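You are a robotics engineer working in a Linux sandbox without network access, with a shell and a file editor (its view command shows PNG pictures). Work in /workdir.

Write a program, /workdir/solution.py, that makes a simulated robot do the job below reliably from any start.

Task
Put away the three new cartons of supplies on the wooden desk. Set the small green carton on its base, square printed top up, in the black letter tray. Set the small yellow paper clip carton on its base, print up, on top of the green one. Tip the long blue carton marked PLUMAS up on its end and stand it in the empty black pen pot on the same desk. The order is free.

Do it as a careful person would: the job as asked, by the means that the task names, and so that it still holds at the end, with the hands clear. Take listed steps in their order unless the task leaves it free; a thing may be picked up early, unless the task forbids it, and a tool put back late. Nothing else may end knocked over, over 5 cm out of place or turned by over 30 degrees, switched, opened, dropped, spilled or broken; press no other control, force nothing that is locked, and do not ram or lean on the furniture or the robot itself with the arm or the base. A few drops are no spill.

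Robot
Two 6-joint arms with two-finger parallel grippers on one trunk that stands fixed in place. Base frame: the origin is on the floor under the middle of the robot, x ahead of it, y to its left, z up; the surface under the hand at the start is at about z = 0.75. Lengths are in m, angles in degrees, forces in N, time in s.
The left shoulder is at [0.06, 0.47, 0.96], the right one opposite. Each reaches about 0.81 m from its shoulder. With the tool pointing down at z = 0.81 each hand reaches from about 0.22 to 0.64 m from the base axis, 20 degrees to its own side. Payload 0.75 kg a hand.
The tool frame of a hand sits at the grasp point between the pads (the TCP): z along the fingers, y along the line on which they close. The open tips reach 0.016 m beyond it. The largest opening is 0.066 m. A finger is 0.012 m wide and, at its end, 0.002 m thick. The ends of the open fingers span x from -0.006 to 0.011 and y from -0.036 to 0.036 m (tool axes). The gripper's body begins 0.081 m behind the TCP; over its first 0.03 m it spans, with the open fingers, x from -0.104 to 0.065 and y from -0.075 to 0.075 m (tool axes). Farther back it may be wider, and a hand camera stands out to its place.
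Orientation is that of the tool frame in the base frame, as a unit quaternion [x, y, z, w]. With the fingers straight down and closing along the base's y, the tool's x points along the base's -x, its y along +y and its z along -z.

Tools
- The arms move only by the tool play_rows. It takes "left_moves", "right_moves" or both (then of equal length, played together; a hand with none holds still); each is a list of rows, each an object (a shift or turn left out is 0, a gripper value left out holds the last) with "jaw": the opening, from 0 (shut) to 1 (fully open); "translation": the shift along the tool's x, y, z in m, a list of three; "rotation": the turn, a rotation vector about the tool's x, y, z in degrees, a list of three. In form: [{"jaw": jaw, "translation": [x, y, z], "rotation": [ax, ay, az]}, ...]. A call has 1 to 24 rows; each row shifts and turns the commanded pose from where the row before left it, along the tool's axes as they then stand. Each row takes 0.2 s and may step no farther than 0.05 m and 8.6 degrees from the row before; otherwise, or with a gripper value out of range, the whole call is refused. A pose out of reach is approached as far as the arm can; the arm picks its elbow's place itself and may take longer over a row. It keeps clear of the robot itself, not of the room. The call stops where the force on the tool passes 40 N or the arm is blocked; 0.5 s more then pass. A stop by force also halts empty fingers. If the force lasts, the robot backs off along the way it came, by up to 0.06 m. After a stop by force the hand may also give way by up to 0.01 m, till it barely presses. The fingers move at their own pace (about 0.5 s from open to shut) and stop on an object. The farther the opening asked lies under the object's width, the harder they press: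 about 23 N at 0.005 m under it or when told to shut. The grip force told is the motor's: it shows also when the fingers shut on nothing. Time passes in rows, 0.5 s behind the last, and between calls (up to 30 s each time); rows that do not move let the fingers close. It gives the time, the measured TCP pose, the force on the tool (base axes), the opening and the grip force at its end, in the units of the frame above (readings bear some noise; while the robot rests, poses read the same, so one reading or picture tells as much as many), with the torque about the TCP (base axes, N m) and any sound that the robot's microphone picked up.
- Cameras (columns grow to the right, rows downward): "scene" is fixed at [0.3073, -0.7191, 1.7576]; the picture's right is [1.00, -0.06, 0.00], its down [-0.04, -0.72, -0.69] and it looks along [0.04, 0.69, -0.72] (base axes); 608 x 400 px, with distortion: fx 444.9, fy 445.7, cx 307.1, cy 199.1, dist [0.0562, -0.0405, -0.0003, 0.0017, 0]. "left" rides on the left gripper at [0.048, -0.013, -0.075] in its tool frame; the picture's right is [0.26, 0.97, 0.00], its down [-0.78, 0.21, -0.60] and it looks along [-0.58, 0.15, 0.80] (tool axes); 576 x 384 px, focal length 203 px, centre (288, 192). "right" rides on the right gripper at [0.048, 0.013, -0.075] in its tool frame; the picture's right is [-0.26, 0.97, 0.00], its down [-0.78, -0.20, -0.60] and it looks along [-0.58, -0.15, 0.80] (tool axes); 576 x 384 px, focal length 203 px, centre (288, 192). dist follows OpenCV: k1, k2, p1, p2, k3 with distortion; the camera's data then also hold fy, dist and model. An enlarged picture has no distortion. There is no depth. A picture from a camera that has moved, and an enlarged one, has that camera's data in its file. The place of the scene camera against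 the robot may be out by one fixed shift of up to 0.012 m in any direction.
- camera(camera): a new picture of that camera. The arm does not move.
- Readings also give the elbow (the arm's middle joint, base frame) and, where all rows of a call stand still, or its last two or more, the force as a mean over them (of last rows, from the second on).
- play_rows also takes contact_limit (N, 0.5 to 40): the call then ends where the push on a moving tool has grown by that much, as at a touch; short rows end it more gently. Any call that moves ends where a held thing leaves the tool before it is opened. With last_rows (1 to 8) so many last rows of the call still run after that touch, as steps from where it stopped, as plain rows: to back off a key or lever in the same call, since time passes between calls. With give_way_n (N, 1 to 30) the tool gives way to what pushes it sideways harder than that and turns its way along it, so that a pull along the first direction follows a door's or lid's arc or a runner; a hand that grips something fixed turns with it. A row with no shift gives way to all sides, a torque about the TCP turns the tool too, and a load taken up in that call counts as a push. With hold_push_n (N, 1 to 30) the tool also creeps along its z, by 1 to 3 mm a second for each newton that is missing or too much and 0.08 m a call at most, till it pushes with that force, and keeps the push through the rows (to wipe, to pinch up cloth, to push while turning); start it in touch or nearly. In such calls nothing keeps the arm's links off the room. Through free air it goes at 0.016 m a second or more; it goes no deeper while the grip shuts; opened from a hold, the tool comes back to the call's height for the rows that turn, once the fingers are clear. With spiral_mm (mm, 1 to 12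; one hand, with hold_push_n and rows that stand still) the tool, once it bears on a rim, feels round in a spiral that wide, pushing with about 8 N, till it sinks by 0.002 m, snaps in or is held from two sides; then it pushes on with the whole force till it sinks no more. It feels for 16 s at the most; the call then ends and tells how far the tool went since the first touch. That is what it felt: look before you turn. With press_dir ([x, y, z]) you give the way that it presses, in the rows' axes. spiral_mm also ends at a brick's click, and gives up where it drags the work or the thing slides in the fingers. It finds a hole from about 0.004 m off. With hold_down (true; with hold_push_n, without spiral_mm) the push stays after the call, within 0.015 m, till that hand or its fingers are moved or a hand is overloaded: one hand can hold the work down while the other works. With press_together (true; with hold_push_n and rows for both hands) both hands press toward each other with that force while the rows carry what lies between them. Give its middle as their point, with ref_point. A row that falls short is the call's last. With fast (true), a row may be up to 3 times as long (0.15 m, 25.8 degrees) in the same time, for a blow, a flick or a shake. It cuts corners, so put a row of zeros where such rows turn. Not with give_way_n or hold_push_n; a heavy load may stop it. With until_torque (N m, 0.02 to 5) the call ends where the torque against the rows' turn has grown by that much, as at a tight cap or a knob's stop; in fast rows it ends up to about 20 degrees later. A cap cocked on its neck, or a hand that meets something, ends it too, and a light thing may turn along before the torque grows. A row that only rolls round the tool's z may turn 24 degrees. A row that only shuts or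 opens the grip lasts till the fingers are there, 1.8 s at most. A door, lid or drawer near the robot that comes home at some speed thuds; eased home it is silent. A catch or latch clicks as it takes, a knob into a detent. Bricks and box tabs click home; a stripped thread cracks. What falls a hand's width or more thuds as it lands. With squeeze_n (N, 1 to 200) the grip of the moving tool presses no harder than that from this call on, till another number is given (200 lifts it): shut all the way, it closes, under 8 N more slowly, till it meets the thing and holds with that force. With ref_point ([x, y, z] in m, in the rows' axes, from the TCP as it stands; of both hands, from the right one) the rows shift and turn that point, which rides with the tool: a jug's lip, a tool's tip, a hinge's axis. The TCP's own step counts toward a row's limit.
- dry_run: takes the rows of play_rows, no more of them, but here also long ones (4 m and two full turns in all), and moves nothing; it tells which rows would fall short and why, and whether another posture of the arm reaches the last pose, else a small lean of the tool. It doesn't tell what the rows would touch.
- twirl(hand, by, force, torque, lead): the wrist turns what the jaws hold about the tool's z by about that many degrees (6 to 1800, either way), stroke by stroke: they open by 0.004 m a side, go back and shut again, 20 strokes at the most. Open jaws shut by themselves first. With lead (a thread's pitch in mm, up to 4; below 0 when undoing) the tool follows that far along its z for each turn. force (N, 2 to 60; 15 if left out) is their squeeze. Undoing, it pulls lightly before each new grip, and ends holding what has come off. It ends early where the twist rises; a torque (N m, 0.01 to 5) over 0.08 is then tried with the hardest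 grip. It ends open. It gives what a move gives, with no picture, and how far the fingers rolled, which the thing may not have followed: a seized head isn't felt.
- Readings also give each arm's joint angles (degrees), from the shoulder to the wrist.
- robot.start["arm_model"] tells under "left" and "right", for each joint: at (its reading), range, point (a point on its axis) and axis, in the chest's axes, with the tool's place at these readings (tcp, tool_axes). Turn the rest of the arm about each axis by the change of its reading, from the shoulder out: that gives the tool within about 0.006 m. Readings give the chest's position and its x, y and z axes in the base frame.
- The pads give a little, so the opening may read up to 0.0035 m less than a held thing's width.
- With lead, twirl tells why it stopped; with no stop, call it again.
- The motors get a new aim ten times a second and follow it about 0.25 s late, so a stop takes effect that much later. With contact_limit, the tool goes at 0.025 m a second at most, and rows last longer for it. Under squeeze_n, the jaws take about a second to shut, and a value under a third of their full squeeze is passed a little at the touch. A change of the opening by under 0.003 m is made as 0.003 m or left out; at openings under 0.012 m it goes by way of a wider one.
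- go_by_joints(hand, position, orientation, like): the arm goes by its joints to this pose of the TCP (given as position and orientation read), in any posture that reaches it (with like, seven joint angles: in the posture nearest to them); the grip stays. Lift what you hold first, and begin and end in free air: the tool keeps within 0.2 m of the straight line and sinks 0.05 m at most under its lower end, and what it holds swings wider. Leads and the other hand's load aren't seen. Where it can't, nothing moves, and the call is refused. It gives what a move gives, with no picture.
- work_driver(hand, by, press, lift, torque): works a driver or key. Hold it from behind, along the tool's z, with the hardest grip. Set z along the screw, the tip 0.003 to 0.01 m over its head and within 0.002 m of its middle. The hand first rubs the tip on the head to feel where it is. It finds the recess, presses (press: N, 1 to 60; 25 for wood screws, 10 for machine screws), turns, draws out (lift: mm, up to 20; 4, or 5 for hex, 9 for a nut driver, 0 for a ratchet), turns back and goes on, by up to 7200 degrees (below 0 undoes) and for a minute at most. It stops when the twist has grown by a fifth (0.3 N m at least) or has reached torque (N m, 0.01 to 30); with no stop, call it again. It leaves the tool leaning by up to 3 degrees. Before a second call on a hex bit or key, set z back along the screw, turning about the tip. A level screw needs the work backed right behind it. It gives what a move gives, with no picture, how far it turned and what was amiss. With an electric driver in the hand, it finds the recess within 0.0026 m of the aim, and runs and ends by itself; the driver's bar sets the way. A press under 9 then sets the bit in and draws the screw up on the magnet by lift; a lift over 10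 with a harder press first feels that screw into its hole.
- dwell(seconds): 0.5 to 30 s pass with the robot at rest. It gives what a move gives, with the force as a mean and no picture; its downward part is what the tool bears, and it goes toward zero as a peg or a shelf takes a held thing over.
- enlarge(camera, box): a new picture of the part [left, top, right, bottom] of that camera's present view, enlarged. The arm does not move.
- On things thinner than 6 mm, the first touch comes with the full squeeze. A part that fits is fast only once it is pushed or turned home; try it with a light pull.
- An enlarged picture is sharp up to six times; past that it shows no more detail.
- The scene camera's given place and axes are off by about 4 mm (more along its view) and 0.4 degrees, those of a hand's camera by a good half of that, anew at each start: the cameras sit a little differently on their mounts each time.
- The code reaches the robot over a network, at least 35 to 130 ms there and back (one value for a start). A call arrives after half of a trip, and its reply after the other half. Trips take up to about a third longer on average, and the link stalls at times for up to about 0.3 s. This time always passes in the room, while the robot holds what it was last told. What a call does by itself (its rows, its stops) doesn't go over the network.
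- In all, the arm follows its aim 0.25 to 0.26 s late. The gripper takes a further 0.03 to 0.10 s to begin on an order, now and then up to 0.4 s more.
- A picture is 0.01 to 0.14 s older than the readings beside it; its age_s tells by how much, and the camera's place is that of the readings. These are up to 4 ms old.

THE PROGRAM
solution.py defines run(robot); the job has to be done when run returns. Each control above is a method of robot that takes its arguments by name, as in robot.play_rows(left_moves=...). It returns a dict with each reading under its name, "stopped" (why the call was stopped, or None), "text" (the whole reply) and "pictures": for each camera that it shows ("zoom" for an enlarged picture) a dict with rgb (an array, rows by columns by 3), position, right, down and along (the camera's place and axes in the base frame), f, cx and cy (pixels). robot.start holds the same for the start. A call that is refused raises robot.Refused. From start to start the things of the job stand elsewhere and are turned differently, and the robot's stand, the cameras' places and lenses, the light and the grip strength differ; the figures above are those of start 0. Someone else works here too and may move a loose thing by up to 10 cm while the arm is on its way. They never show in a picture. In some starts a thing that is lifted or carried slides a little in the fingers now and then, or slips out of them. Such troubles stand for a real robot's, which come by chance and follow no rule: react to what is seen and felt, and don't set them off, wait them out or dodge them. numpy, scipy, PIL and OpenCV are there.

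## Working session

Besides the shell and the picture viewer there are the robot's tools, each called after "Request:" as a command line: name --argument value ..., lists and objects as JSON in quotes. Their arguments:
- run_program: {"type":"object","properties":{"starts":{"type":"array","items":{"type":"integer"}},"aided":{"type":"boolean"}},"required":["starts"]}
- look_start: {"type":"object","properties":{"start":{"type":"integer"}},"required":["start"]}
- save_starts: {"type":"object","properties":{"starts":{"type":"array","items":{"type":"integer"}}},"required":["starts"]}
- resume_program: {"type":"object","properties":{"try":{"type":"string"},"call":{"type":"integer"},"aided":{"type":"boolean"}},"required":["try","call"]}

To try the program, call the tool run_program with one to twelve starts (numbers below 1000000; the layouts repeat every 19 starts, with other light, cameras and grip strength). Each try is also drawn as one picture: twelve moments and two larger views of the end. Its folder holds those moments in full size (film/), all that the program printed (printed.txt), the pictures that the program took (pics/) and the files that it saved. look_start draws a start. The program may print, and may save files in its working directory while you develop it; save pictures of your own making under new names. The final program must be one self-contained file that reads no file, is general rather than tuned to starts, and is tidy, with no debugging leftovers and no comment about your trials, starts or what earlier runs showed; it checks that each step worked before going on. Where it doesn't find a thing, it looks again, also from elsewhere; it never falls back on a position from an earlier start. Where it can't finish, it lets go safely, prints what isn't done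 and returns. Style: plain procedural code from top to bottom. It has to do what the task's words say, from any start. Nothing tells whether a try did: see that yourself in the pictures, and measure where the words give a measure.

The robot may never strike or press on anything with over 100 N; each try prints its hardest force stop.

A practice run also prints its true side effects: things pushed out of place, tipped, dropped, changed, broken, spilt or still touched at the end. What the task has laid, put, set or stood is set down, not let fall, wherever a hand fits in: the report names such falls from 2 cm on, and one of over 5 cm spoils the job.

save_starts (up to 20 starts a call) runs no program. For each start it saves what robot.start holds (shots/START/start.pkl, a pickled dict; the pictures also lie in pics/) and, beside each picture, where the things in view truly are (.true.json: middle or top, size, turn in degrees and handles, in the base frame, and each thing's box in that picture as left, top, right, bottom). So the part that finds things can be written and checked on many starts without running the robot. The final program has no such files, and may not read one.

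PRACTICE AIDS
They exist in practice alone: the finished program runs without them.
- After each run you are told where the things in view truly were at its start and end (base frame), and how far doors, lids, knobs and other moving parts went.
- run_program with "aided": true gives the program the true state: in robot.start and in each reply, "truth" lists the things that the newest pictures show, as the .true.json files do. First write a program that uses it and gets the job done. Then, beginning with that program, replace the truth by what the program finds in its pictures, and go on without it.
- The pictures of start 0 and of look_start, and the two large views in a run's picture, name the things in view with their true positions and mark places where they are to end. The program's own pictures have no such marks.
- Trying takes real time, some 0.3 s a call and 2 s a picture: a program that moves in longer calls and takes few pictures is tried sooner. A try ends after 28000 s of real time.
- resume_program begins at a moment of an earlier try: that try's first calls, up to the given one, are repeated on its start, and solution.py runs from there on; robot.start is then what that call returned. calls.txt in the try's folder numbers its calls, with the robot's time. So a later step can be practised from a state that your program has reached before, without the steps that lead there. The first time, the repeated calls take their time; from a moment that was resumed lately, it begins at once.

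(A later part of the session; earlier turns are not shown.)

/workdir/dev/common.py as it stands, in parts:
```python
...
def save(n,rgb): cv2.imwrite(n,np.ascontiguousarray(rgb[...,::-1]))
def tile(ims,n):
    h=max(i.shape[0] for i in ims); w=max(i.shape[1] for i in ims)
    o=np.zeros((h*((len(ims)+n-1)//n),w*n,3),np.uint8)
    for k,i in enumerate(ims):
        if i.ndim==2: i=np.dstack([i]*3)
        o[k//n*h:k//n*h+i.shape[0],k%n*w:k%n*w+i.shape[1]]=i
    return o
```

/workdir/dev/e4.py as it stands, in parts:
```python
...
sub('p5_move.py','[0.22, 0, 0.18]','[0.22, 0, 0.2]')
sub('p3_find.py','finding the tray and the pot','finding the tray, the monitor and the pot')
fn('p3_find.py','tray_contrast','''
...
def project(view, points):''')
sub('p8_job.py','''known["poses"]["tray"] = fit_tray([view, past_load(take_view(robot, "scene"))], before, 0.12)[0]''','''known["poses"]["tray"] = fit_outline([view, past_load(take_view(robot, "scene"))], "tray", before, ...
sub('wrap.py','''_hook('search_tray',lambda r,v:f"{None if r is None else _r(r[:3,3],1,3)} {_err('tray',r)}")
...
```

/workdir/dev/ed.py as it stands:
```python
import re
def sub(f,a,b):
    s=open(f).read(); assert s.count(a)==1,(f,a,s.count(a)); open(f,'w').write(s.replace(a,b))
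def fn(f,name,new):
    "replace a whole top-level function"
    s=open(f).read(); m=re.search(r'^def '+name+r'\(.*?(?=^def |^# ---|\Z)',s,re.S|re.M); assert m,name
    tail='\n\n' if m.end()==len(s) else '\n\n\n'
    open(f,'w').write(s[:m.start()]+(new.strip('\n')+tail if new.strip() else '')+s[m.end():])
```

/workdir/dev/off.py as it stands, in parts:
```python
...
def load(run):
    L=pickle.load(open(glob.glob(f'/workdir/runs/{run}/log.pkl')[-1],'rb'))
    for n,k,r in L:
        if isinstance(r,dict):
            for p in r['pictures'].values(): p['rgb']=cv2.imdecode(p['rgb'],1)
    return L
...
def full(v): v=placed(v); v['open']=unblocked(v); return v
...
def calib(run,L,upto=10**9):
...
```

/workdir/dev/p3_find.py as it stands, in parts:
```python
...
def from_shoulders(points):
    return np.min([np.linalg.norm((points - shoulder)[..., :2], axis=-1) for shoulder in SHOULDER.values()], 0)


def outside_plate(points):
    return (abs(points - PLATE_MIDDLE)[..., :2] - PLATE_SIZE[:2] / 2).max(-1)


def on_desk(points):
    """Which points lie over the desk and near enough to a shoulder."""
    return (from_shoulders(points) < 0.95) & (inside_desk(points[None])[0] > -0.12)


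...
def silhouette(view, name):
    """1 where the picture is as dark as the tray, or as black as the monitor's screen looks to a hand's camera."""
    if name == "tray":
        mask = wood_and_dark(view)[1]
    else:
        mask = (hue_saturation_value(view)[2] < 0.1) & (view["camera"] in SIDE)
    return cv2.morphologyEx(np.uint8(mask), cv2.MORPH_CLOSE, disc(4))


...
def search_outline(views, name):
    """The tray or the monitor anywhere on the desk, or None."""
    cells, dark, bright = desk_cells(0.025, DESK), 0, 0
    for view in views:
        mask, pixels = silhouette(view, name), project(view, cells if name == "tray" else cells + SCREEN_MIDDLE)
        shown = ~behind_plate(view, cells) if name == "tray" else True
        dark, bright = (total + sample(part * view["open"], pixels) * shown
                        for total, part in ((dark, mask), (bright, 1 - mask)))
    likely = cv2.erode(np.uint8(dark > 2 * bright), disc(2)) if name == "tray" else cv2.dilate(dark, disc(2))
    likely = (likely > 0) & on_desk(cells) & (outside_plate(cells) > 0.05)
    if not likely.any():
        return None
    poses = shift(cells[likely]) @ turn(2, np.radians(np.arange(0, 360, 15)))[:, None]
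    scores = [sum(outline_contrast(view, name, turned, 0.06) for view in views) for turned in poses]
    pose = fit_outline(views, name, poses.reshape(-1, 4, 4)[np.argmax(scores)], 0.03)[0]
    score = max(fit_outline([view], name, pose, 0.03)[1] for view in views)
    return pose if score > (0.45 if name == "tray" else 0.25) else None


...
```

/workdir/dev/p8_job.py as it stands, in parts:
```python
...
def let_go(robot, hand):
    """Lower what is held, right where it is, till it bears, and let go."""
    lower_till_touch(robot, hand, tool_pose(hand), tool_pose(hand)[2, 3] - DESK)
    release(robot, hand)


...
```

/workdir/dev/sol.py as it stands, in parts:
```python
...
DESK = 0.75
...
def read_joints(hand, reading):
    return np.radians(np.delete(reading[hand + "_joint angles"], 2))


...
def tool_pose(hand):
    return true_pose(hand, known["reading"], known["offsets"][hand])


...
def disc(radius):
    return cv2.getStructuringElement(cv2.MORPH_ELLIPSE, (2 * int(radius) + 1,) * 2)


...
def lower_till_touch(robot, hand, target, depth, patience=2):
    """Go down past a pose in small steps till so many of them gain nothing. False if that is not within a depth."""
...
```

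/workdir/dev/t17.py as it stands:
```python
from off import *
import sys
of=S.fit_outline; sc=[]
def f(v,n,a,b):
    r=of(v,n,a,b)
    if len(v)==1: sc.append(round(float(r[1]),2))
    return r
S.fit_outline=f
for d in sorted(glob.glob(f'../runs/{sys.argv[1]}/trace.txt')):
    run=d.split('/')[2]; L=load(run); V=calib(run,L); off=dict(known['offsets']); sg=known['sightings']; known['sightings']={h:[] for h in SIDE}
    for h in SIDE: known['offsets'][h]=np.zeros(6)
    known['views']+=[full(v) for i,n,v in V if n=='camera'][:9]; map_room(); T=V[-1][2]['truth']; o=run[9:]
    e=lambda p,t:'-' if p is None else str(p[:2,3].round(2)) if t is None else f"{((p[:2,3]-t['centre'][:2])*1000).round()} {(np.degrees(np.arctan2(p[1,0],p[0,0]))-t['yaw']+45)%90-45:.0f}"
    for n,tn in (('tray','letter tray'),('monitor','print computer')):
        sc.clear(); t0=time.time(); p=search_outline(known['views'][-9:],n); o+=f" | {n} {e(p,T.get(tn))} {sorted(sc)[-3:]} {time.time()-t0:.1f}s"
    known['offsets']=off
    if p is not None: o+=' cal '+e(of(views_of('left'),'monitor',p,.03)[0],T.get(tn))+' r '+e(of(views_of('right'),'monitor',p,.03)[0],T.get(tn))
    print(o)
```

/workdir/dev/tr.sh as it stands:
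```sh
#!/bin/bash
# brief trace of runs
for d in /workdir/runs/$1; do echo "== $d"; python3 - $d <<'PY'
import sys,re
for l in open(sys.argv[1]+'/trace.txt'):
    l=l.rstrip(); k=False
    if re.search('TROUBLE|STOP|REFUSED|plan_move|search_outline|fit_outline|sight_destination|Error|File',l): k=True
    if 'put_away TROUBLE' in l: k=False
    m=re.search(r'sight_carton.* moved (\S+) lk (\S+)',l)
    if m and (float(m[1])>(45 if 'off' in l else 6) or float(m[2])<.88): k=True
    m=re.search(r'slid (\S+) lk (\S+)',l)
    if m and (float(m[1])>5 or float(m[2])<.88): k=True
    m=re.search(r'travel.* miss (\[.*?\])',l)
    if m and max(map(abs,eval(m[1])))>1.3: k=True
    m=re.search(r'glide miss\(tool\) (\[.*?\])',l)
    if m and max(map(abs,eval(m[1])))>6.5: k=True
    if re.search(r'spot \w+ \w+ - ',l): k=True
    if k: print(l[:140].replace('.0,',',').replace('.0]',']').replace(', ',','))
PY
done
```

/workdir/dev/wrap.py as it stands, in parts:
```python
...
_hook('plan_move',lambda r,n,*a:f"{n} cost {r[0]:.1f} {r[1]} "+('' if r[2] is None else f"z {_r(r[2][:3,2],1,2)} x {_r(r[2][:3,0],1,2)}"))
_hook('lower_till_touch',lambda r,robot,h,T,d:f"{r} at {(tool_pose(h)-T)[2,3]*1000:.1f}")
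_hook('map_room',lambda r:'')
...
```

View /workdir/m.png

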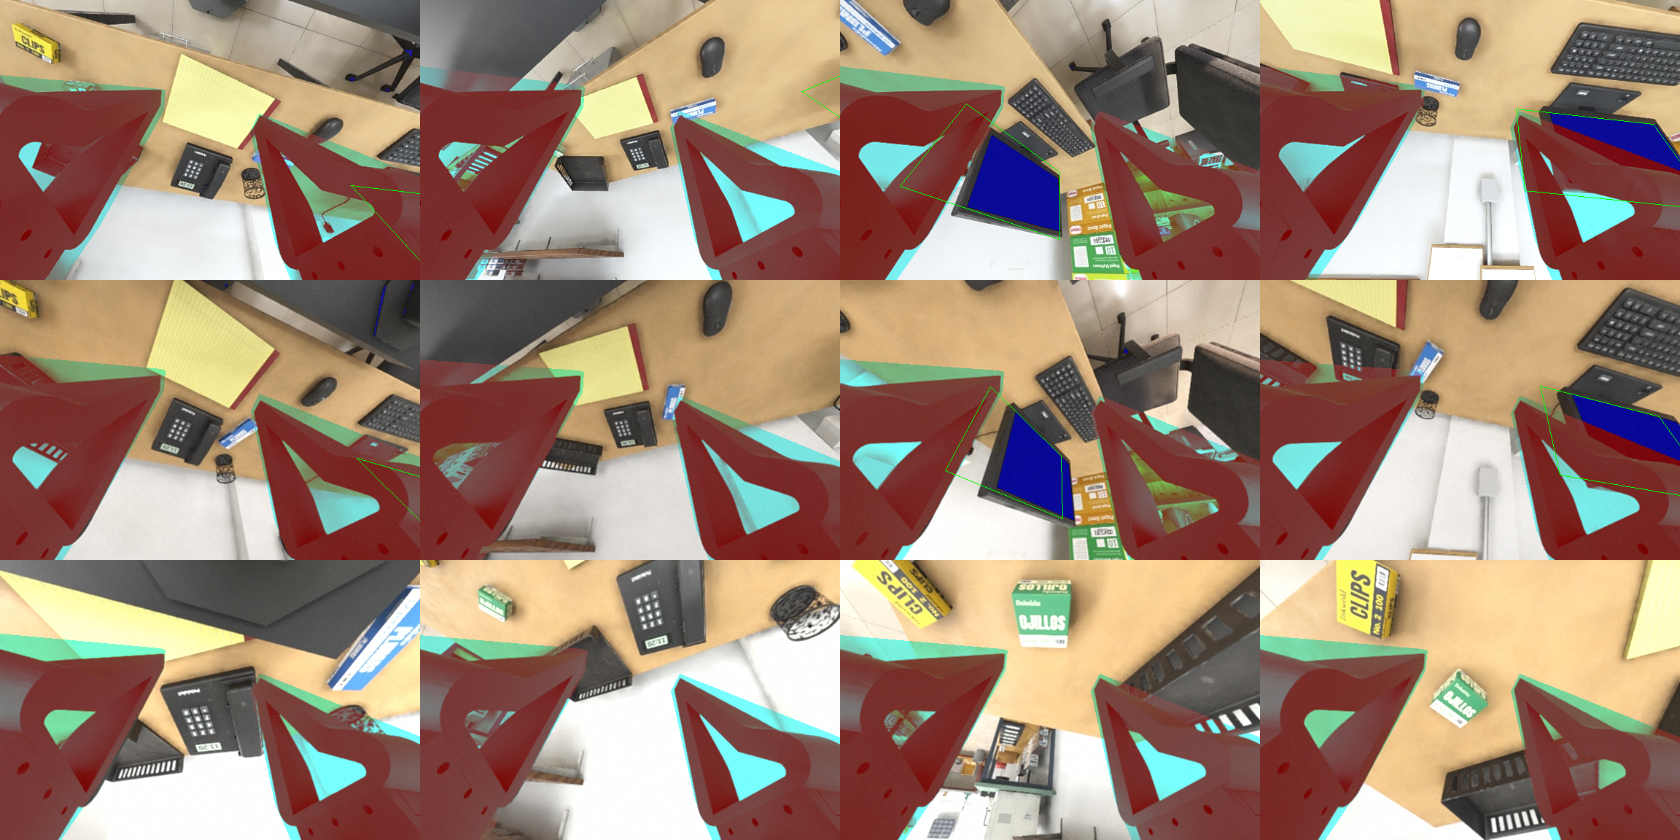

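```bash
cd /workdir/dev && python3 - <<'E'
from ed import *
sub('p3_find.py','''    likely = cv2.erode(np.uint8(dark > 2 * bright), disc(2)) if name == "tray" else cv2.dilate(dark, disc(2))
    likely = (likely > 0) & on_desk(cells) & (outside_plate(cells) > 0.05)
''','''    if name == "tray":
        likely = ndimage.binary_erosion(dark > 2 * bright, disc(2)) & on_desk(cells)
    else:
        likely = ndimage.binary_dilation(dark > 0, disc(2)) & (outside_plate(cells) > 0) & (from_shoulders(cells) < 1)
''')
E
python3 build.py wrap.py && python3 t17.py '0*' 2>&1 | cut -d'|' -f1,3
```

```text
2 | monitor [-49.   5.] 2 [0.0, 0.3, 0.46] 0.9s cal [-23.   2.] 1 r [-49.   5.] 2
1 | monitor [-25.   6.] 0 [0.19, 0.47, 0.5] 0.9s cal [-29.  -1.] -2 r [-25.   6.] 0
13 | monitor [-34.  14.] 1 [0.18, 0.52, 0.57] 1.0s cal [-34.   3.] -0 r [-34.  14.] 1
4 | monitor [-95. -53.] -8 [0.0, 0.21, 0.38] 0.8s cal [-65.  -7.] -5 r [-95. -53.] -8
8 | monitor - [] 0.0s
2 | monitor [-47.  10.] 0 [0.0, 0.34, 0.66] 0.8s cal [-17.  -6.] -2 r [-47.  10.] 0
19 | monitor [-16. -12.] -3 [0.25, 0.47, 0.48] 0.9s cal [-43.  10.] 0 r [-16. -12.] -3
20 | monitor [-17.  10.] 0 [0.19, 0.44, 0.45] 1.0s cal [-21.  -1.] -2 r [-17.  10.] 0
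22 | monitor [-11.  -4.] -0 [0.3, 0.48, 0.55] 0.9s cal [-41.  11.] -0 r [-11.  -4.] -0
24 | monitor [-30. -13.] -2 [0.08, 0.33, 0.5] 0.9s cal [-34.   2.] -0 r [-30. -13.] -2
25 | monitor [0.51 0.98] [0.0, 0.31, 0.69] 0.8s cal [0.47 0.99] r [0.51 0.98]
26 | monitor [0.45 1.05] [0.0, 0.29, 0.63] 0.8s cal [0.41 1.01] r [0.45 1.05]
27 | monitor - [] 0.0s
28 | monitor [0.45 0.98] [0.0, 0.3, 0.69] 0.7s cal [0.46 0.99] r [0.45 0.98]
29 | monitor [-44.  21.] 1 [0.28, 0.51, 0.69] 0.9s cal [-29.  -1.] -2 r [-44.  21.] 1
30 | monitor [-25.  12.] 2 [0.17, 0.35, 0.6] 0.9s cal [-33.  -3.] -3 r [-25.  12.] 2
```

```bash
cd /workdir/dev && python3 - <<'E'
from ed import *
sub('p8_job.py','lower_till_touch(robot, hand, tool_pose(hand), tool_pose(hand)[2, 3] - DESK)','lower_till_touch(robot, hand, tool_pose(hand), tool_pose(hand)[2, 3] - DESK, patience=4)')
sub('wrap.py',"lambda r,robot,h,T,d:","lambda r,robot,h,T,d,**k:")
E
python3 build.py wrap.py; cat t2.py | head -30; timeout 500 python3 t2.py 2>&1 | tail -22
```

```text
from off import *
for s in range(19):
    st=C.start(s); init(st); tr=C.truth(s); st=dict(st); known['reading']=st
    for h in SIDE:
        q=postures_for(h,shift(SHOULDER[h]+[.22,0,.14])@pointing_down(0,.52))[0]; st[h+'_joint angles']=np.degrees(np.insert(q,2,0))
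    known['poses']={n:tpose(tr[NAME[n]]) for n in NAME}; o=f'{s:2d} '; t0=time.time()
    for n in SIZE:
        c,h,g=plan_move(n,*goals_for(n))
        if h is None: o+=f'{n} none '; continue
        known['held']={h:(n,np.linalg.inv(g))}; P=known['poses'][n]@g
        try: T=plan_set_down(h,n,goals_for(n))
        except Trouble: o+=f'{n} {c:.0f} trouble'; continue
        known['poses'][n]=T@np.linalg.inv(g)
        o+=f"| {n[0]} {h[0]} {c:5.1f} tilt {np.degrees(np.arcsin(P[2,0])):3.0f}->{np.degrees(np.arctan2(T[2,0],-T[2,2])):3.0f} "
        if n=='blue': o+=str(np.round(np.degrees(best_postures(h,P[None,None],n)[1][0])))+str(np.round(np.degrees(best_postures(h,T[None,None],n)[1][0])))
    print(o,round(time.time()-t0,1))
 0 | g r   2.0 tilt  24-> 24 | y r   2.6 tilt -24->-24 | b l   3.6 tilt   8->-82 [ 12.  30. 108.   4.  50.  18.][  7.  37. 111.   6. -50.  -3.] 0.5
 1 | g r   3.6 tilt  16-> 16 | y r   2.6 tilt  24-> 24 | b l  15.4 tilt   8->-82 [23. 56. 55.  8. 58. 91.][ 13.  59.  63. -51. -34.  42.] 0.6
 2 | g r   3.7 tilt  24-> 24 | y r   1.9 tilt  24-> 24 | b l   4.0 tilt  24->-66 [ 9. 45. 81.  1. 78.  3.][ 11.  50.  70. -87.  39. 107.] 0.5
 3 | g r   1.2 tilt  -8-> -8 | y r   1.7 tilt  -8-> -8 | b l   4.5 tilt -16-> 74 [ 12.  31. 106. -12.  28.  30.][ 22.  58.  60. -85.  64. -66.] 1.2
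 4 | g r   4.8 tilt  24-> 24 | y r   1.9 tilt  24-> 24 | b l   4.3 tilt  24->-66 [-2. 56. 59. 25. 72. 69.][ 28.  52.  64. -79.  52. 105.] 0.4
 5 | g r   2.8 tilt  24-> 24 | y r   3.3 tilt  32-> 32 | b l   4.6 tilt -16-> 74 [  5.  30. 109.   4.  25.  -9.][  -6.   53.   71.  -89.  -58. -120.] 0.7
 6 | g r   4.0 tilt  16-> 16 | y r   2.1 tilt  16-> 16 | b l   4.7 tilt -16-> 74 [ 14.  33. 102.   6.  29. -15.][ 24.  57.  62.  87. -50. 115.] 0.4
 7 | g r   2.0 tilt  24-> 24 | y r   2.0 tilt  24-> 24 | b l   4.2 tilt   0->-90 [ 15.  27. 112.  -0.  41.  -6.][  9.  56.  75.   4. -42.  -3.] 0.6
 8 | g l   2.9 tilt -16->-16 | y l   2.4 tilt -24->-24 | b l   4.0 tilt -24-> 66 [-51.  29. 116. -17.  56. 154.][-29.  35. 102. -72.  73. -45.] 0.5
 9 | g r   1.8 tilt  16-> 16 | y r   5.7 tilt  32-> 32 | b l   7.6 tilt   8->-82 [ 12.  46.  76.   8.  54. 122.][  4.  59.  62. -28. -26.  24.] 0.7
10 | g r   2.0 tilt  24-> 24 | y r   1.7 tilt  24-> 24 | b l   4.9 tilt  24->-66 [ 8. 42. 87. 31. 43. 99.][ 24.  55.  58. -84.  22.  94.] 0.6
11 | g r   2.5 tilt  16-> 16 | y r   2.4 tilt  16-> 16 | b l   3.8 tilt  24->-66 [ 30.  44.  83. -18.  71. -38.][  -6.   48.   72.   77.   62. -113.] 0.8
12 | g l   4.4 tilt  24-> 24 | y l   1.0 tilt  24-> 24 | b l   6.2 tilt   0->-90 [-92.  13. 147.   1.  22.  17.][-46.  40. 122. -75.  94. 162.] 0.4
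13 | g r   3.2 tilt  16-> 16 | y r   1.7 tilt  16-> 16 | b l   5.5 tilt  16->-74 [ 24.  53.  62. -16.  71. -63.][ 11.  58.  59. -70. -25.  61.] 0.6
14 | g r   4.0 tilt  16-> 16 | y r   2.3 tilt -16->-16 | b l   4.4 tilt  24->-66 [-3. 45. 81. 30. 51. 89.][  9.  54.  60.  83.  32. -98.] 0.5
15 | g r   1.8 tilt  16-> 16 | y r   1.7 tilt  16-> 16 | b l   4.6 tilt -16-> 74 [ 14.  34. 100. -14.  32.  38.][ 23.  55.  66.  85. -50. 118.] 0.9
16 | g r   1.8 tilt  16-> 16 | y r   2.1 tilt -24->-24 | b l   4.4 tilt   0->-90 [ 10.  40.  87.  -0.  53. -44.][ 13.  58.  72.  -6. -40.   4.] 0.8
17 | g l   8.3 tilt  24-> 24 | y l   2.3 tilt  32-> 32 | b l   3.7 tilt  16->-74 [-104.   23.  129.   17.   42.   31.][-63.  24. 140.   8. -57.  -2.] 0.5
18 | g r   5.5 tilt  24-> 24 | y r   2.8 tilt  32-> 32 | b l   5.6 tilt   8->-82 [   8.   33.  101.  -11.   43. -104.][  6.  60.  61.  42. -29. -36.] 0.4
```

Request:
run_program --starts '[27,31,36,22,30,23]' --aided true

```text
start 27: the program ran to its end; ended at 301 s after 178 calls; force stops 0; side effects: none; picture: runs/011_start27/film.png
truly, at the start (base frame, m): eyelet box middle [0.457, 0.053, 0.77], turned 58.0 degrees; letter tray middle [0.678, 0.267, 0.782], turned -143.0 degrees; paper clip box middle [0.353, -0.071, 0.763], turned 169.0 degrees; pen box middle [0.176, 0.718, 0.762], turned 13.0 degrees; pen pot middle [0.336, 0.833, 0.799], turned -165.0 degrees; notepad middle [0.185, 0.356, 0.754], turned 29.0 degrees; handset middle [0.351, 0.571, 0.816], turned -61.0 degrees; desk phone zero key middle [0.368, 0.468, 0.788], slid to -0.0 (shut 0.0, open 0.002); desk phone nine key middle [0.394, 0.46, 0.794], slid to -0.0 (shut 0.0, open 0.002); desk phone middle [0.388, 0.519, 0.793], turned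 -61.0 degrees; computer mouse middle [-0.05, 0.614, 0.769], turned -57.0 degrees
truly, at the end (base frame, m): eyelet box middle [0.673, 0.326, 0.774], turned 129.0 degrees; letter tray middle [0.679, 0.268, 0.783], turned -143.0 degrees; paper clip box middle [0.675, 0.326, 0.807], turned -156.0 degrees; pen box middle [0.336, 0.834, 0.831], turned -58.0 degrees; pen pot middle [0.336, 0.833, 0.799], turned -165.0 degrees; handset middle [0.351, 0.571, 0.816], turned -61.0 degrees; desk phone zero key middle [0.368, 0.468, 0.788], slid to -0.0 (shut 0.0, open 0.002); desk phone nine key middle [0.394, 0.46, 0.794], slid to -0.0 (shut 0.0, open 0.002); desk phone middle [0.388, 0.519, 0.793], turned -61.0 degrees; notepad middle [0.185, 0.356, 0.754], turned 29.0 degrees
truly, parts that move: desk phone zero key slides from 0 (shut) to 2 (open) mm: -0 at the start, -0 to -0 on the way, -0 at the end; desk phone nine key slides from 0 (shut) to 2 (open) mm: -0 at the start, -0 to -0 on the way, -0 at the end; top desk pedestal drawer slides from 0 (shut) to 405 (open) mm: 0 at the start, 0 to 0 on the way, 0 at the end; middle desk pedestal drawer slides from 0 (shut) to 405 (open) mm: 0 at the start, 0 to 0 on the way, 0 at the end
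Trouble: not found by any camera: monitor.

start 31: the program ran to its end; ended at 334 s after 198 calls; force stops 1, the hardest at 40 N; side effects: pot of pens was pushed out of place; picture: runs/011_start31/film.png
truly, at the start (base frame, m): eyelet box middle [0.299, 0.117, 0.77], turned 129.0 degrees; letter tray middle [0.728, 0.275, 0.782], turned 68.0 degrees; paper clip box middle [0.489, 0.023, 0.763], turned 92.0 degrees; pen box middle [0.073, 0.639, 0.762], turned -71.0 degrees; pen pot middle [0.108, 0.793, 0.799], turned -58.0 degrees; handset middle [0.301, 0.588, 0.816], turned -49.0 degrees; desk phone zero key middle [0.338, 0.49, 0.788], slid to -0.0 (shut 0.0, open 0.002); notepad middle [0.182, 0.343, 0.754], turned 41.0 degrees; desk phone nine key middle [0.366, 0.487, 0.794], slid to -0.0 (shut 0.0, open 0.002); desk phone middle [0.347, 0.544, 0.793], turned -49.0 degrees; computer mouse middle [-0.099, 0.54, 0.769], turned -47.0 degrees
truly, at the end (base frame, m): eyelet box middle [0.666, 0.301, 0.774], turned -127.0 degrees; letter tray middle [0.729, 0.275, 0.783], turned 68.0 degrees; paper clip box middle [0.669, 0.301, 0.807], turned 143.0 degrees; pen box middle [0.109, 0.822, 0.831], turned 107.0 degrees; pen pot middle [0.11, 0.822, 0.799], turned -89.0 degrees; handset middle [0.301, 0.588, 0.816], turned -49.0 degrees; desk phone zero key middle [0.338, 0.49, 0.788], slid to -0.0 (shut 0.0, open 0.002); desk phone nine key middle [0.366, 0.487, 0.794], slid to -0.0 (shut 0.0, open 0.002); desk phone middle [0.347, 0.544, 0.793], turned -49.0 degrees; notepad middle [0.182, 0.343, 0.754], turned 41.0 degrees
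truly, parts that move: desk phone zero key slides from 0 (shut) to 2 (open) mm: -0 at the start, -0 to -0 on the way, -0 at the end; desk phone nine key slides from 0 (shut) to 2 (open) mm: -0 at the start, -0 to -0 on the way, -0 at the end; top desk pedestal drawer slides from 0 (shut) to 405 (open) mm: 0 at the start, 0 to 0 on the way, 0 at the end; middle desk pedestal drawer slides from 0 (shut) to 405 (open) mm: 0 at the start, 0 to 0 on the way, 0 at the end; print computer print key slides from 0 (shut) to 3 (open) mm: -0 at the start, -0 to -0 on the way, -0 at the end
Trouble: not found by any camera: monitor.
Trouble: the left arm was stopped: stopped in row 8 (left hand): the force on the tool passed its limit at 40 N (the readings are from after the stop); the commanded pose is now the measured one.

start 36: the program ran to its end; ended at 293 s after 169 calls; force stops 0; side effects: none; picture: runs/011_start36/film.png
truly, at the start (base frame, m): eyelet box middle [0.46, 0.191, 0.77], turned 43.0 degrees; letter tray middle [0.771, 0.348, 0.782], turned 32.0 degrees; paper clip box middle [0.401, 0.104, 0.763], turned 180.0 degrees; pen box middle [0.075, 0.704, 0.762], turned -31.0 degrees; pen pot middle [0.25, 0.874, 0.799], turned 175.0 degrees; notepad middle [0.196, 0.367, 0.754], turned 40.0 degrees; desk phone zero key middle [0.354, 0.511, 0.788], slid to -0.0 (shut 0.0, open 0.002); handset middle [0.319, 0.609, 0.816], turned -50.0 degrees; desk phone nine key middle [0.382, 0.507, 0.794], slid to -0.0 (shut 0.0, open 0.002); desk phone middle [0.365, 0.564, 0.793], turned -50.0 degrees; computer mouse middle [-0.082, 0.569, 0.769], turned -48.0 degrees
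truly, at the end (base frame, m): eyelet box middle [0.696, 0.392, 0.774], turned 32.0 degrees; letter tray middle [0.771, 0.348, 0.783], turned 32.0 degrees; paper clip box middle [0.699, 0.391, 0.807], turned -148.0 degrees; pen box middle [0.25, 0.874, 0.831], turned 129.0 degrees; pen pot middle [0.25, 0.874, 0.799], turned 175.0 degrees; handset middle [0.319, 0.609, 0.816], turned -50.0 degrees; desk phone zero key middle [0.354, 0.511, 0.788], slid to -0.0 (shut 0.0, open 0.002); desk phone nine key middle [0.382, 0.507, 0.794], slid to -0.0 (shut 0.0, open 0.002); desk phone middle [0.365, 0.564, 0.793], turned -50.0 degrees; notepad middle [0.196, 0.367, 0.754], turned 40.0 degrees
truly, parts that move: desk phone zero key slides from 0 (shut) to 2 (open) mm: -0 at the start, -0 to -0 on the way, -0 at the end; desk phone nine key slides from 0 (shut) to 2 (open) mm: -0 at the start, -0 to -0 on the way, -0 at the end; top desk pedestal drawer slides from 0 (shut) to 405 (open) mm: 0 at the start, 0 to 0 on the way, 0 at the end; middle desk pedestal drawer slides from 0 (shut) to 405 (open) mm: 0 at the start, 0 to 0 on the way, 0 at the end
Trouble: not found by any camera: monitor.

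start 22: the program ran to its end; ended at 375 s after 226 calls; force stops 0; side effects: none; picture: runs/011_start22/film.png
truly, at the start (base frame, m): eyelet box middle [0.274, -0.182, 0.77], turned 13.0 degrees; letter tray middle [0.57, -0.353, 0.782], turned 106.0 degrees; paper clip box middle [0.282, -0.398, 0.763], turned 155.0 degrees; pen box middle [0.557, 0.402, 0.762], turned 9.0 degrees; pen pot middle [0.711, 0.408, 0.799], turned 166.0 degrees; notepad middle [0.342, 0.086, 0.754], turned -14.0 degrees; desk phone zero key middle [0.553, 0.046, 0.788], slid to -0.0 (shut 0.0, open 0.002); desk phone nine key middle [0.566, 0.022, 0.794], slid to -0.0 (shut 0.0, open 0.002); handset middle [0.61, 0.133, 0.816], turned -103.0 degrees; desk phone middle [0.602, 0.07, 0.793], turned -104.0 degrees; computer mouse middle [0.344, 0.436, 0.769], turned -102.0 degrees
truly, at the end (base frame, m): eyelet box middle [0.596, -0.323, 0.774], turned -134.0 degrees; letter tray middle [0.57, -0.353, 0.783], turned 106.0 degrees; paper clip box middle [0.597, -0.324, 0.807], turned 46.0 degrees; pen box middle [0.712, 0.41, 0.831], turned -11.0 degrees; pen pot middle [0.711, 0.407, 0.799], turned 166.0 degrees; computer mouse middle [0.344, 0.436, 0.769], turned -102.0 degrees; print computer middle [0.531, 0.743, 0.931], turned -94.0 degrees
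truly, parts that move: desk phone zero key slides from 0 (shut) to 2 (open) mm: -0 at the start, -0 to -0 on the way, -0 at the end; desk phone nine key slides from 0 (shut) to 2 (open) mm: -0 at the start, -0 to -0 on the way, -0 at the end; print computer print key slides from 0 (shut) to 3 (open) mm: -0 at the start, -0 to -0 on the way, -0 at the end; print computer power switch turns from 0 (shut) to 50 (open) degrees: -0 at the start, -0 to -0 on the way, -0 at the end
Trouble: the right arm was stopped: stopped in row 8 (right hand): the held thing left the tool; the commanded pose is now the measured one.
Trouble: the left arm was stopped: stopped in row 10 (left hand): the held thing left the tool; the commanded pose is now the measured one.
Trouble: the left arm was stopped: stopped in row 7 (left hand): the held thing left the tool; the commanded pose is now the measured one.

start 30: the program ran to its end; ended at 253 s after 160 calls; force stops 0; side effects: none; picture: runs/011_start30/film.png
truly, at the start (base frame, m): eyelet box middle [0.382, -0.238, 0.77], turned 78.0 degrees; letter tray middle [0.678, -0.341, 0.782], turned 66.0 degrees; paper clip box middle [0.355, -0.45, 0.763], turned -130.0 degrees; pen box middle [0.456, 0.355, 0.762], turned 104.0 degrees; pen pot middle [0.664, 0.354, 0.799], turned -19.0 degrees; notepad middle [0.355, 0.018, 0.754], turned -7.0 degrees; desk phone zero key middle [0.568, 0.0, 0.788], slid to -0.0 (shut 0.0, open 0.002); desk phone nine key middle [0.585, -0.022, 0.794], slid to -0.0 (shut 0.0, open 0.002); handset middle [0.616, 0.094, 0.816], turned -97.0 degrees
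truly, at the end (base frame, m): eyelet box middle [0.644, -0.347, 0.774], turned 51.0 degrees; letter tray middle [0.678, -0.341, 0.783], turned 66.0 degrees; paper clip box middle [0.648, -0.347, 0.807], turned -39.0 degrees; pen box middle [0.666, 0.352, 0.831], turned 119.0 degrees; pen pot middle [0.664, 0.354, 0.799], turned -19.0 degrees; computer mouse middle [0.319, 0.366, 0.769], turned -95.0 degrees; print computer middle [0.467, 0.779, 0.931], turned -87.0 degrees
truly, parts that move: desk phone zero key slides from 0 (shut) to 2 (open) mm: -0 at the start, -0 to -0 on the way, -0 at the end; desk phone nine key slides from 0 (shut) to 2 (open) mm: -0 at the start, -0 to -0 on the way, -0 at the end; print computer print key slides from 0 (shut) to 3 (open) mm: -0 at the start, -0 to -0 on the way, -0 at the end
Trouble: the right arm was stopped: stopped in row 8 (right hand): the held thing left the tool; the commanded pose is now the measured one.

start 23: the program ran to its end; ended at 230 s after 134 calls; force stops 0; side effects: none; picture: runs/011_start23/film.png
truly, at the start (base frame, m): eyelet box middle [0.475, -0.285, 0.77], turned -178.0 degrees; letter tray middle [0.733, -0.33, 0.782], turned -123.0 degrees; paper clip box middle [0.37, -0.352, 0.763], turned 70.0 degrees; pen box middle [0.592, 0.356, 0.762], turned -100.0 degrees; pen pot middle [0.706, 0.313, 0.799], turned -105.0 degrees; notepad middle [0.445, 0.099, 0.754], turned -11.0 degrees; desk phone zero key middle [0.657, 0.069, 0.788], slid to -0.0 (shut 0.0, open 0.002); desk phone nine key middle [0.672, 0.045, 0.794], slid to -0.0 (shut 0.0, open 0.002); handset middle [0.71, 0.159, 0.816], turned -101.0 degrees
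truly, at the end (base frame, m): eyelet box middle [0.661, -0.301, 0.774], turned 175.0 degrees; letter tray middle [0.733, -0.33, 0.783], turned -123.0 degrees; paper clip box middle [0.662, -0.3, 0.807], turned 176.0 degrees; pen box middle [0.709, 0.314, 0.831], turned 114.0 degrees; pen pot middle [0.706, 0.313, 0.799], turned -105.0 degrees; computer mouse middle [0.43, 0.449, 0.769], turned -99.0 degrees
truly, parts that move: desk phone zero key slides from 0 (shut) to 2 (open) mm: -0 at the start, -0 to -0 on the way, -0 at the end; desk phone nine key slides from 0 (shut) to 2 (open) mm: -0 at the start, -0 to -0 on the way, -0 at the end
```

```bash
cd /workdir/dev && ./tr.sh 011_start31 | head -40; grep -n travel ../runs/011_start31/trace.txt | head -22 | cut -c1-150; python3 audit.py '011*'; python3 clear.py '011*'
```

```text
== /workdir/runs/011_start31
[19 30s] search_outline tray [0.725,0.286,0.75] err [-3,11,-32] yaw 1.0 (1.1s)
[19 30s] search_outline monitor None
[21 30s] spot scene yellow -  lk 0.97
[28 38s] search_outline monitor None
[33 48s] search_outline monitor None
[38 57s] search_outline monitor None
[42 61s] search_outline monitor None
[47 68s] search_outline monitor None
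[52 75s] search_outline monitor None
[58 88s] search_outline monitor None
[58 88s] plan_move green cost 11.2 left z [0.41,0,-0.91] x [0.91,0,0.41]
[65 105s] plan_move green cost 4.5 left z [0,0.41,-0.91] x [0,0.91,0.41]
[82 130s] fit_outline tray 0.49 moved 5 err [13,7,-32] yaw -0.5
[94 155s] plan_move yellow cost 1.2 left z [-0.41,0,-0.91] x [-0.91,0,0.41]
[97 164s] plan_move yellow cost 1.2 left z [-0.41,0,-0.91] x [-0.91,0,0.41]
[112 181s] sight_destination moved 5.9 err [11,4,-2] yaw 0.2
[126 207s] plan_move blue cost 10.2 left z [0,0,-1] x [1,0,0]
[138 221s] STOP play_rows stopped in row 8 (left hand): the force on the tool passed its limit at 40 N (the readings are from after the stop
[138 224s] glide TROUBLE the left arm was stopped: stopped in row 8 (left hand): the force on the tool passed its limit at 40 N (the reading
[142 230s] sight_load slid 107.1 lk 0.98 w 54.2 F 18.0 pad [-49.3,1.2,8.6] tilt 40.6 err [2,3,-3] yaw 0.7
[161 268s] plan_move blue cost 4.5 left z [0.53,0,-0.85] x [0.85,0,0.53]
[177 294s] sight_destination moved 32.3 err [4,5,-49] yaw 89.0
1:[3 6s] travel left [41.0, -34.0, 102.0, 1.0, 100.0, -4.0] miss [-0.4, 0.2, 0.0, 0.3, 0.0, -0.4] at [0.22, 0.31, 1.16] 
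2:[6 13s] travel right [52.0, -27.0, 95.0, -2.0, 102.0, 6.0] miss [0.2, 0.0, -0.1, 0.4, -0.2, -0.3] at [0.21, -0.31, 1.16] 
3:[10 18s] travel left [-47.0, -28.0, 100.0, 2.0, 99.0, -6.0] miss [-0.1, 0.4, 0.1, 0.2, -0.2, -0.2] at [0.23, 0.61, 1.16] 
4:[11 23s] travel right [-35.0, -32.0, 98.0, -2.0, 103.0, 4.0] miss [0.2, -0.4, 0.2, 0.6, 0.4, -0.4] at [0.23, -0.61, 1.16] 
5:[15 26s] travel left [-5.0, -39.0, 108.0, 5.0, 89.0, -9.0] miss [-0.2, -0.1, 0.2, 0.1, 0.0, -0.0] at [0.28, 0.45, 1.16] 
6:[16 30s] travel right [15.0, -37.0, 104.0, -5.0, 92.0, 9.0] miss [0.1, 0.2, -0.1, -0.3, 0.1, 0.3] at [0.28, -0.45, 1.16] 
16:[24 35s] travel left [41.0, -34.0, 102.0, 1.0, 100.0, -4.0] miss [-0.2, 0.0, 0.0, 0.2, -0.2, -0.5] at [0.22, 0.31, 1.16] 
17:[25 38s] travel right [52.0, -27.0, 95.0, -2.0, 102.0, 6.0] miss [-0.1, -0.1, 0.4, -0.1, -0.6, 0.2] at [0.22, -0.31, 1.16] 
21:[29 44s] travel left [-47.0, -28.0, 100.0, 2.0, 99.0, -6.0] miss [0.2, 0.1, 0.3, -0.3, -0.3, 0.5] at [0.23, 0.61, 1.16] 
22:[30 48s] travel right [-35.0, -32.0, 98.0, -2.0, 103.0, 4.0] miss [-0.2, -0.1, 0.2, 0.4, 0.1, -0.5] at [0.23, -0.61, 1.16] 
26:[34 53s] travel left [-101.0, -26.0, 99.0, 0.0, 98.0, -1.0] miss [-0.1, 0.6, -0.4, -0.1, -0.0, 0.1] at [0.02, 0.69, 1.16] 
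27:[35 57s] travel right [-104.0, -33.0, 98.0, 1.0, 104.0, -4.0] miss [0.3, 0.0, -0.1, -0.2, 0.2, -0.0] at [0.02, -0.69, 1.16] 
31:[39 61s] travel left [-73.0, -11.0, 87.0, -0.0, 120.0, -3.0] miss [0.2, -0.1, -0.1, -0.0, -0.2, -0.2] at [0.14, 0.68, 1.16] 
35:[44 68s] travel left [-15.0, -15.0, 89.0, -0.0, 120.0, -6.0] miss [0.2, -0.1, -0.0, -0.1, -0.0, -0.2] at [0.28, 0.51, 1.16] 
39:[49 75s] travel left [31.0, -18.0, 92.0, -0.0, 121.0, -4.0] miss [-0.0, -0.2, 0.1, -0.4, 0.1, -0.1] at [0.24, 0.35, 1.16] 
43:[53 79s] travel left [75.0, -31.0, 100.0, -0.0, 105.0, 0.0] miss [0.1, -0.4, 0.3, 0.4, 0.0, 0.4] at [0.11, 0.26, 1.16] 
44:[55 88s] travel right [78.0, -22.0, 92.0, -1.0, 106.0, 3.0] miss [0.4, 0.2, -0.1, -0.2, -0.2, 0.3] at [0.12, -0.26, 1.16] 
49:[60 95s] travel left [55.0, -4.0, 130.0, 1.0, 33.0, -2.0] miss [0.2, 0.2, 0.0, -0.4, -0.0, 0.2] at [0.26, 0.16, 0.9] 
51:[62 99s] travel left [61.0, 11.0, 111.0, 5.0, 60.0, 48.0] miss [0.3, 0.3, -0.1, -0.1, -0.1, 0.0] at [0.23, 0.13, 0.89] 
53:[64 105s] travel left [46.0, 11.0, 110.0, -4.0, 60.0, -51.0] miss [0.0, 0.3, -0.2, 0.1, 0.2, -0.1] at [0.32, 0.2, 0.89] 
57:[67 114s] travel left [37.0, 25.0, 101.0, 27.0, 62.0, 61.0] miss [0.1, 0.0, 0.2, -0.1, -0.1, 0.0] at [0.34, 0.15, 0.85] 
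68:[80 130s] travel left [9.0, 43.0, 59.0, 16.0, 57.0, 146.0] miss [-0.0, 0.3, -0.1, 0.1, -0.1, -0.1] at [0.66, 0.31, 0.89] 
011_start22 39:G [-31,-53,0] t0 | 40:G [-7,-13,0] t0 | 41:G [-7,-11,0] t0 | 56:STOP [0.229,-0.261,0.77] t0 | 152:STOP [0.519,0.402,0.762] t0 | 175:STOP [0.51,0.404,0.762] t0
011_start23 31:G [-10,-65,0] t0
011_start27 43:clipboard [-148,137,60] t0 | 71:G [-22,48,0] t0
011_start30 41:STOP [0.38,-0.238,0.77] t0
011_start31 34:clipboard [-173,104,60] t0 | 44:clipboard [173,-104,-60] t0 | 138:STOP [0.072,0.639,0.802] t31 | 140:pen pot [2,28,0] t0 | 144:clipboard [-173,104,60] t0 | 192:clipboard [173,-104,-60] t0
011_start36 64:G [-61,59,0] t0
011_start22 pot 16@217b11 tray 22@56b17 mon 21@204b22
011_start23 pot 6@126b3 tray 18@58b8
011_start27 pot 18@170b0 tray 3@103b17
011_start30 phone 13@128b17 pot 12@152b9 tray 22@82b17
011_start31 pot 21@190b0 tray 8@90b8 mon -16@190b22
011_start36 pot 22@161b9 tray 18@97b6 mon -7@131b22
```

View /workdir/runs/011_start31/film.png

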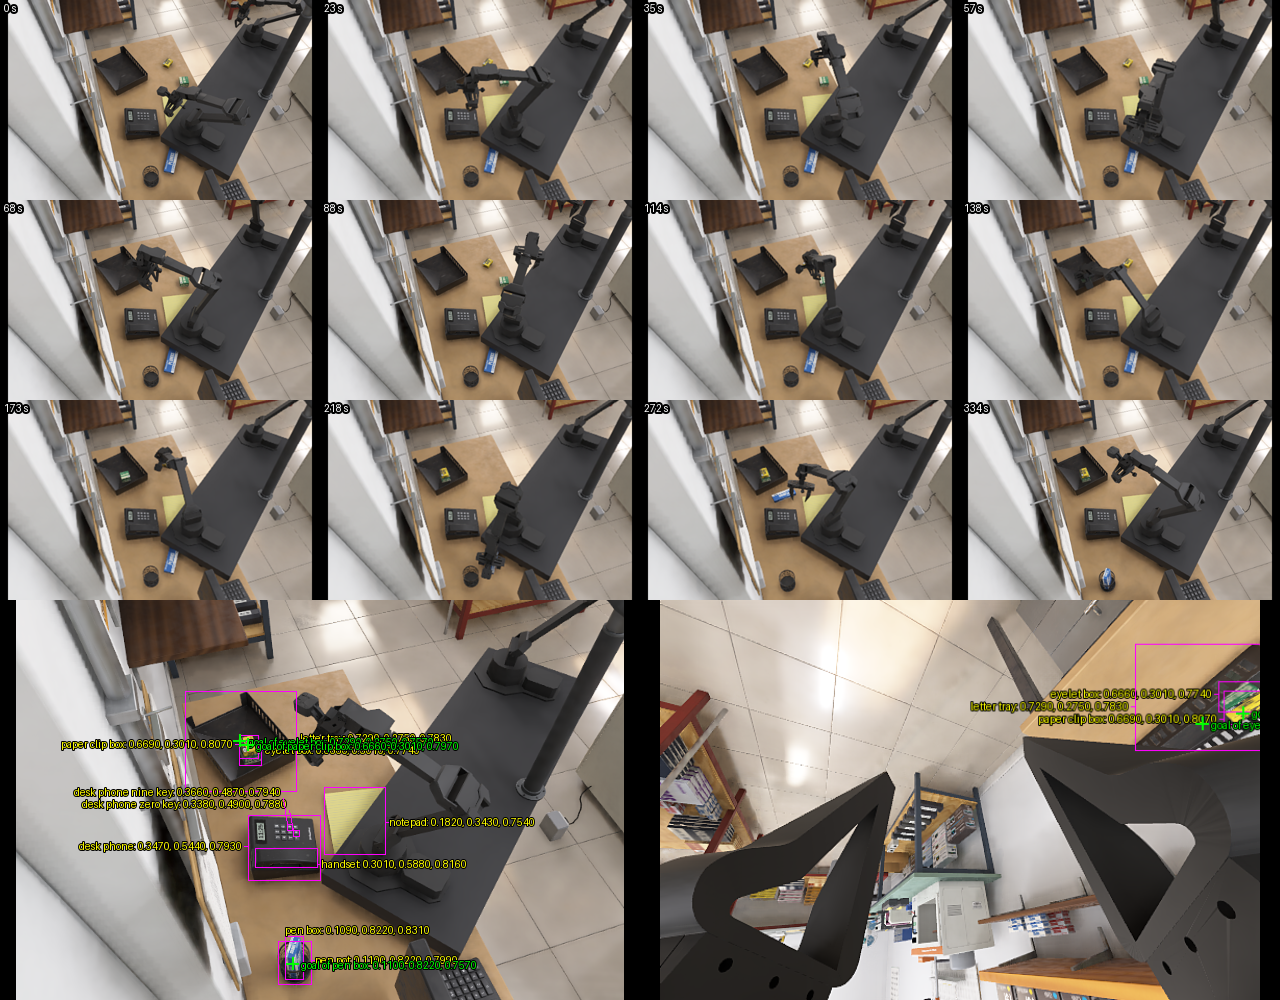

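```bash
cd /workdir/dev && sed -n '/^\[12[6-9]/,/^\[146/p' ../runs/011_start31/trace.txt | cut -c1-150 | head -24; python3 - <<'E'
from off import *
ims=[]
for run in ['011_start31','011_start36','011_start27']:
    L=load(run); V=calib(run,L); print(V[-1][2]['truth'].get('print computer'))
    vs=[full(v) for i,n,v in V if n=='camera' and v['camera']=='left' and read_joints('left',v['reading'])[0]<-1.1][:3]
    for v in vs:
        im=v['rgb'].copy(); im[(silhouette(v,'monitor')*v['open'])>0,2]=150; ims.append(cv2.resize(im,(480,320)))
    ims+=[0*ims[0]]*(-len(ims)%3)
C.save('../m.png',C.tile(ims,3))
E
```

```text
[126 207s] travel left [-5.0, -39.0, 108.0, 5.0, 89.0, -9.0] miss [-0.2, 0.1, -0.4, 0.2, 0.3, -0.3] at [0.28, 0.45, 1.16] 
[126 207s] put_away yellow None (2.9s)
[126 207s] plan_move blue cost 10.2 left z [0.0, 0.0, -1.0] x [1.0, 0.0, 0.0] 
[128 214s] travel left [-94.0, -5.0, 142.0, 0.0, 44.0, 15.0] miss [-0.2, 0.4, -0.5, -0.0, 0.6, -0.5] at [0.05, 0.69, 0.86] 
[129 214s] sight_carton left blue moved 14.6 lk 0.98 tilt 0.8 z 0.7609 err [5.0, 5.0, -1.0] yaw 0.6 off [0.1, 0.4, -1.3, -1.5, -0.0, 1.4] 
[130 216s] glide miss(tool) [-0.7, -0.1, -0.7] dz 0.7 ang 0.8 F [-2.0, 3.0, 8.0] 
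[131 216s] sight_carton left blue moved 1.1 lk 0.98 tilt 0.6 z 0.7604 err [4.0, 6.0, -2.0] yaw 0.7 
[132 218s] glide miss(tool) [0.9, 0.1, 1.4] dz -1.4 ang 0.5 F [2.0, 1.0, 7.0] 
[133 218s] sight_carton left blue moved 0.3 lk 0.98 tilt 0.6 z 0.7603 err [4.0, 6.0, -2.0] yaw 0.7 
[134 219s] glide miss(tool) [-0.9, 0.4, -1.1] dz 1.1 ang 0.3 F [-2.0, 3.0, 7.0] 
[135 219s] sight_carton left blue moved 0.4 lk 0.98 tilt 0.7 z 0.7603 err [4.0, 6.0, -2.0] yaw 0.7 
[137 221s] sight_load slid 1.6 lk 0.97 w 53.3 F 18.1 pad [-42.5, 0.3, 0.0] tilt 0.2 err [4.0, 6.0, -3.0] yaw 0.7 
[138 221s] STOP play_rows stopped in row 8 (left hand): the force on the tool passed its limit at 40 N (the readings are from after the stop); the com
[138 224s] glide TROUBLE the left arm was stopped: stopped in row 8 (left hand): the force on the tool passed its limit at 40 N (the readings are from
[139 225s] glide miss(tool) [-0.4, -1.2, 0.6] dz -0.6 ang 0.5 F [-2.0, 0.0, -11.0] 
[141 230s] travel left [-104.0, 29.0, 83.0, 0.0, 69.0, 46.0] miss [0.1, 0.6, -0.6, -0.2, 0.1, 0.5] at [-0.05, 0.91, 0.9] 
[142 230s] sight_load slid 107.1 lk 0.98 w 54.2 F 18.0 pad [-49.3, 1.2, 8.6] tilt 40.6 err [2.0, 3.0, -3.0] yaw 0.7 
[146 246s] travel left [42.0, 21.0, 109.0, -53.0, 69.0, -44.0] miss [-0.0, -0.2, 0.3, -0.2, -0.1, -0.3] at [0.44, 0.31, 0.9] 
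{'name': 'print computer', 'centre': [-0.31, 0.878, 0.931], 'size': [0.45, 0.165, 0.362], 'yaw': -39.0, 'tilt': 0, 'foot_top_z': [0.75, 1.112]}
{'name': 'print computer', 'centre': [-0.276, 0.923, 0.931], 'size': [0.45, 0.165, 0.362], 'yaw': -40.0, 'tilt': 0, 'foot_top_z': [0.75, 1.112]}
{'name': 'print computer', 'centre': [-0.184, 0.983, 0.931], 'size': [0.45, 0.165, 0.362], 'yaw': -51.0, 'tilt': 0, 'foot_top_z': [0.75, 1.112]}
```

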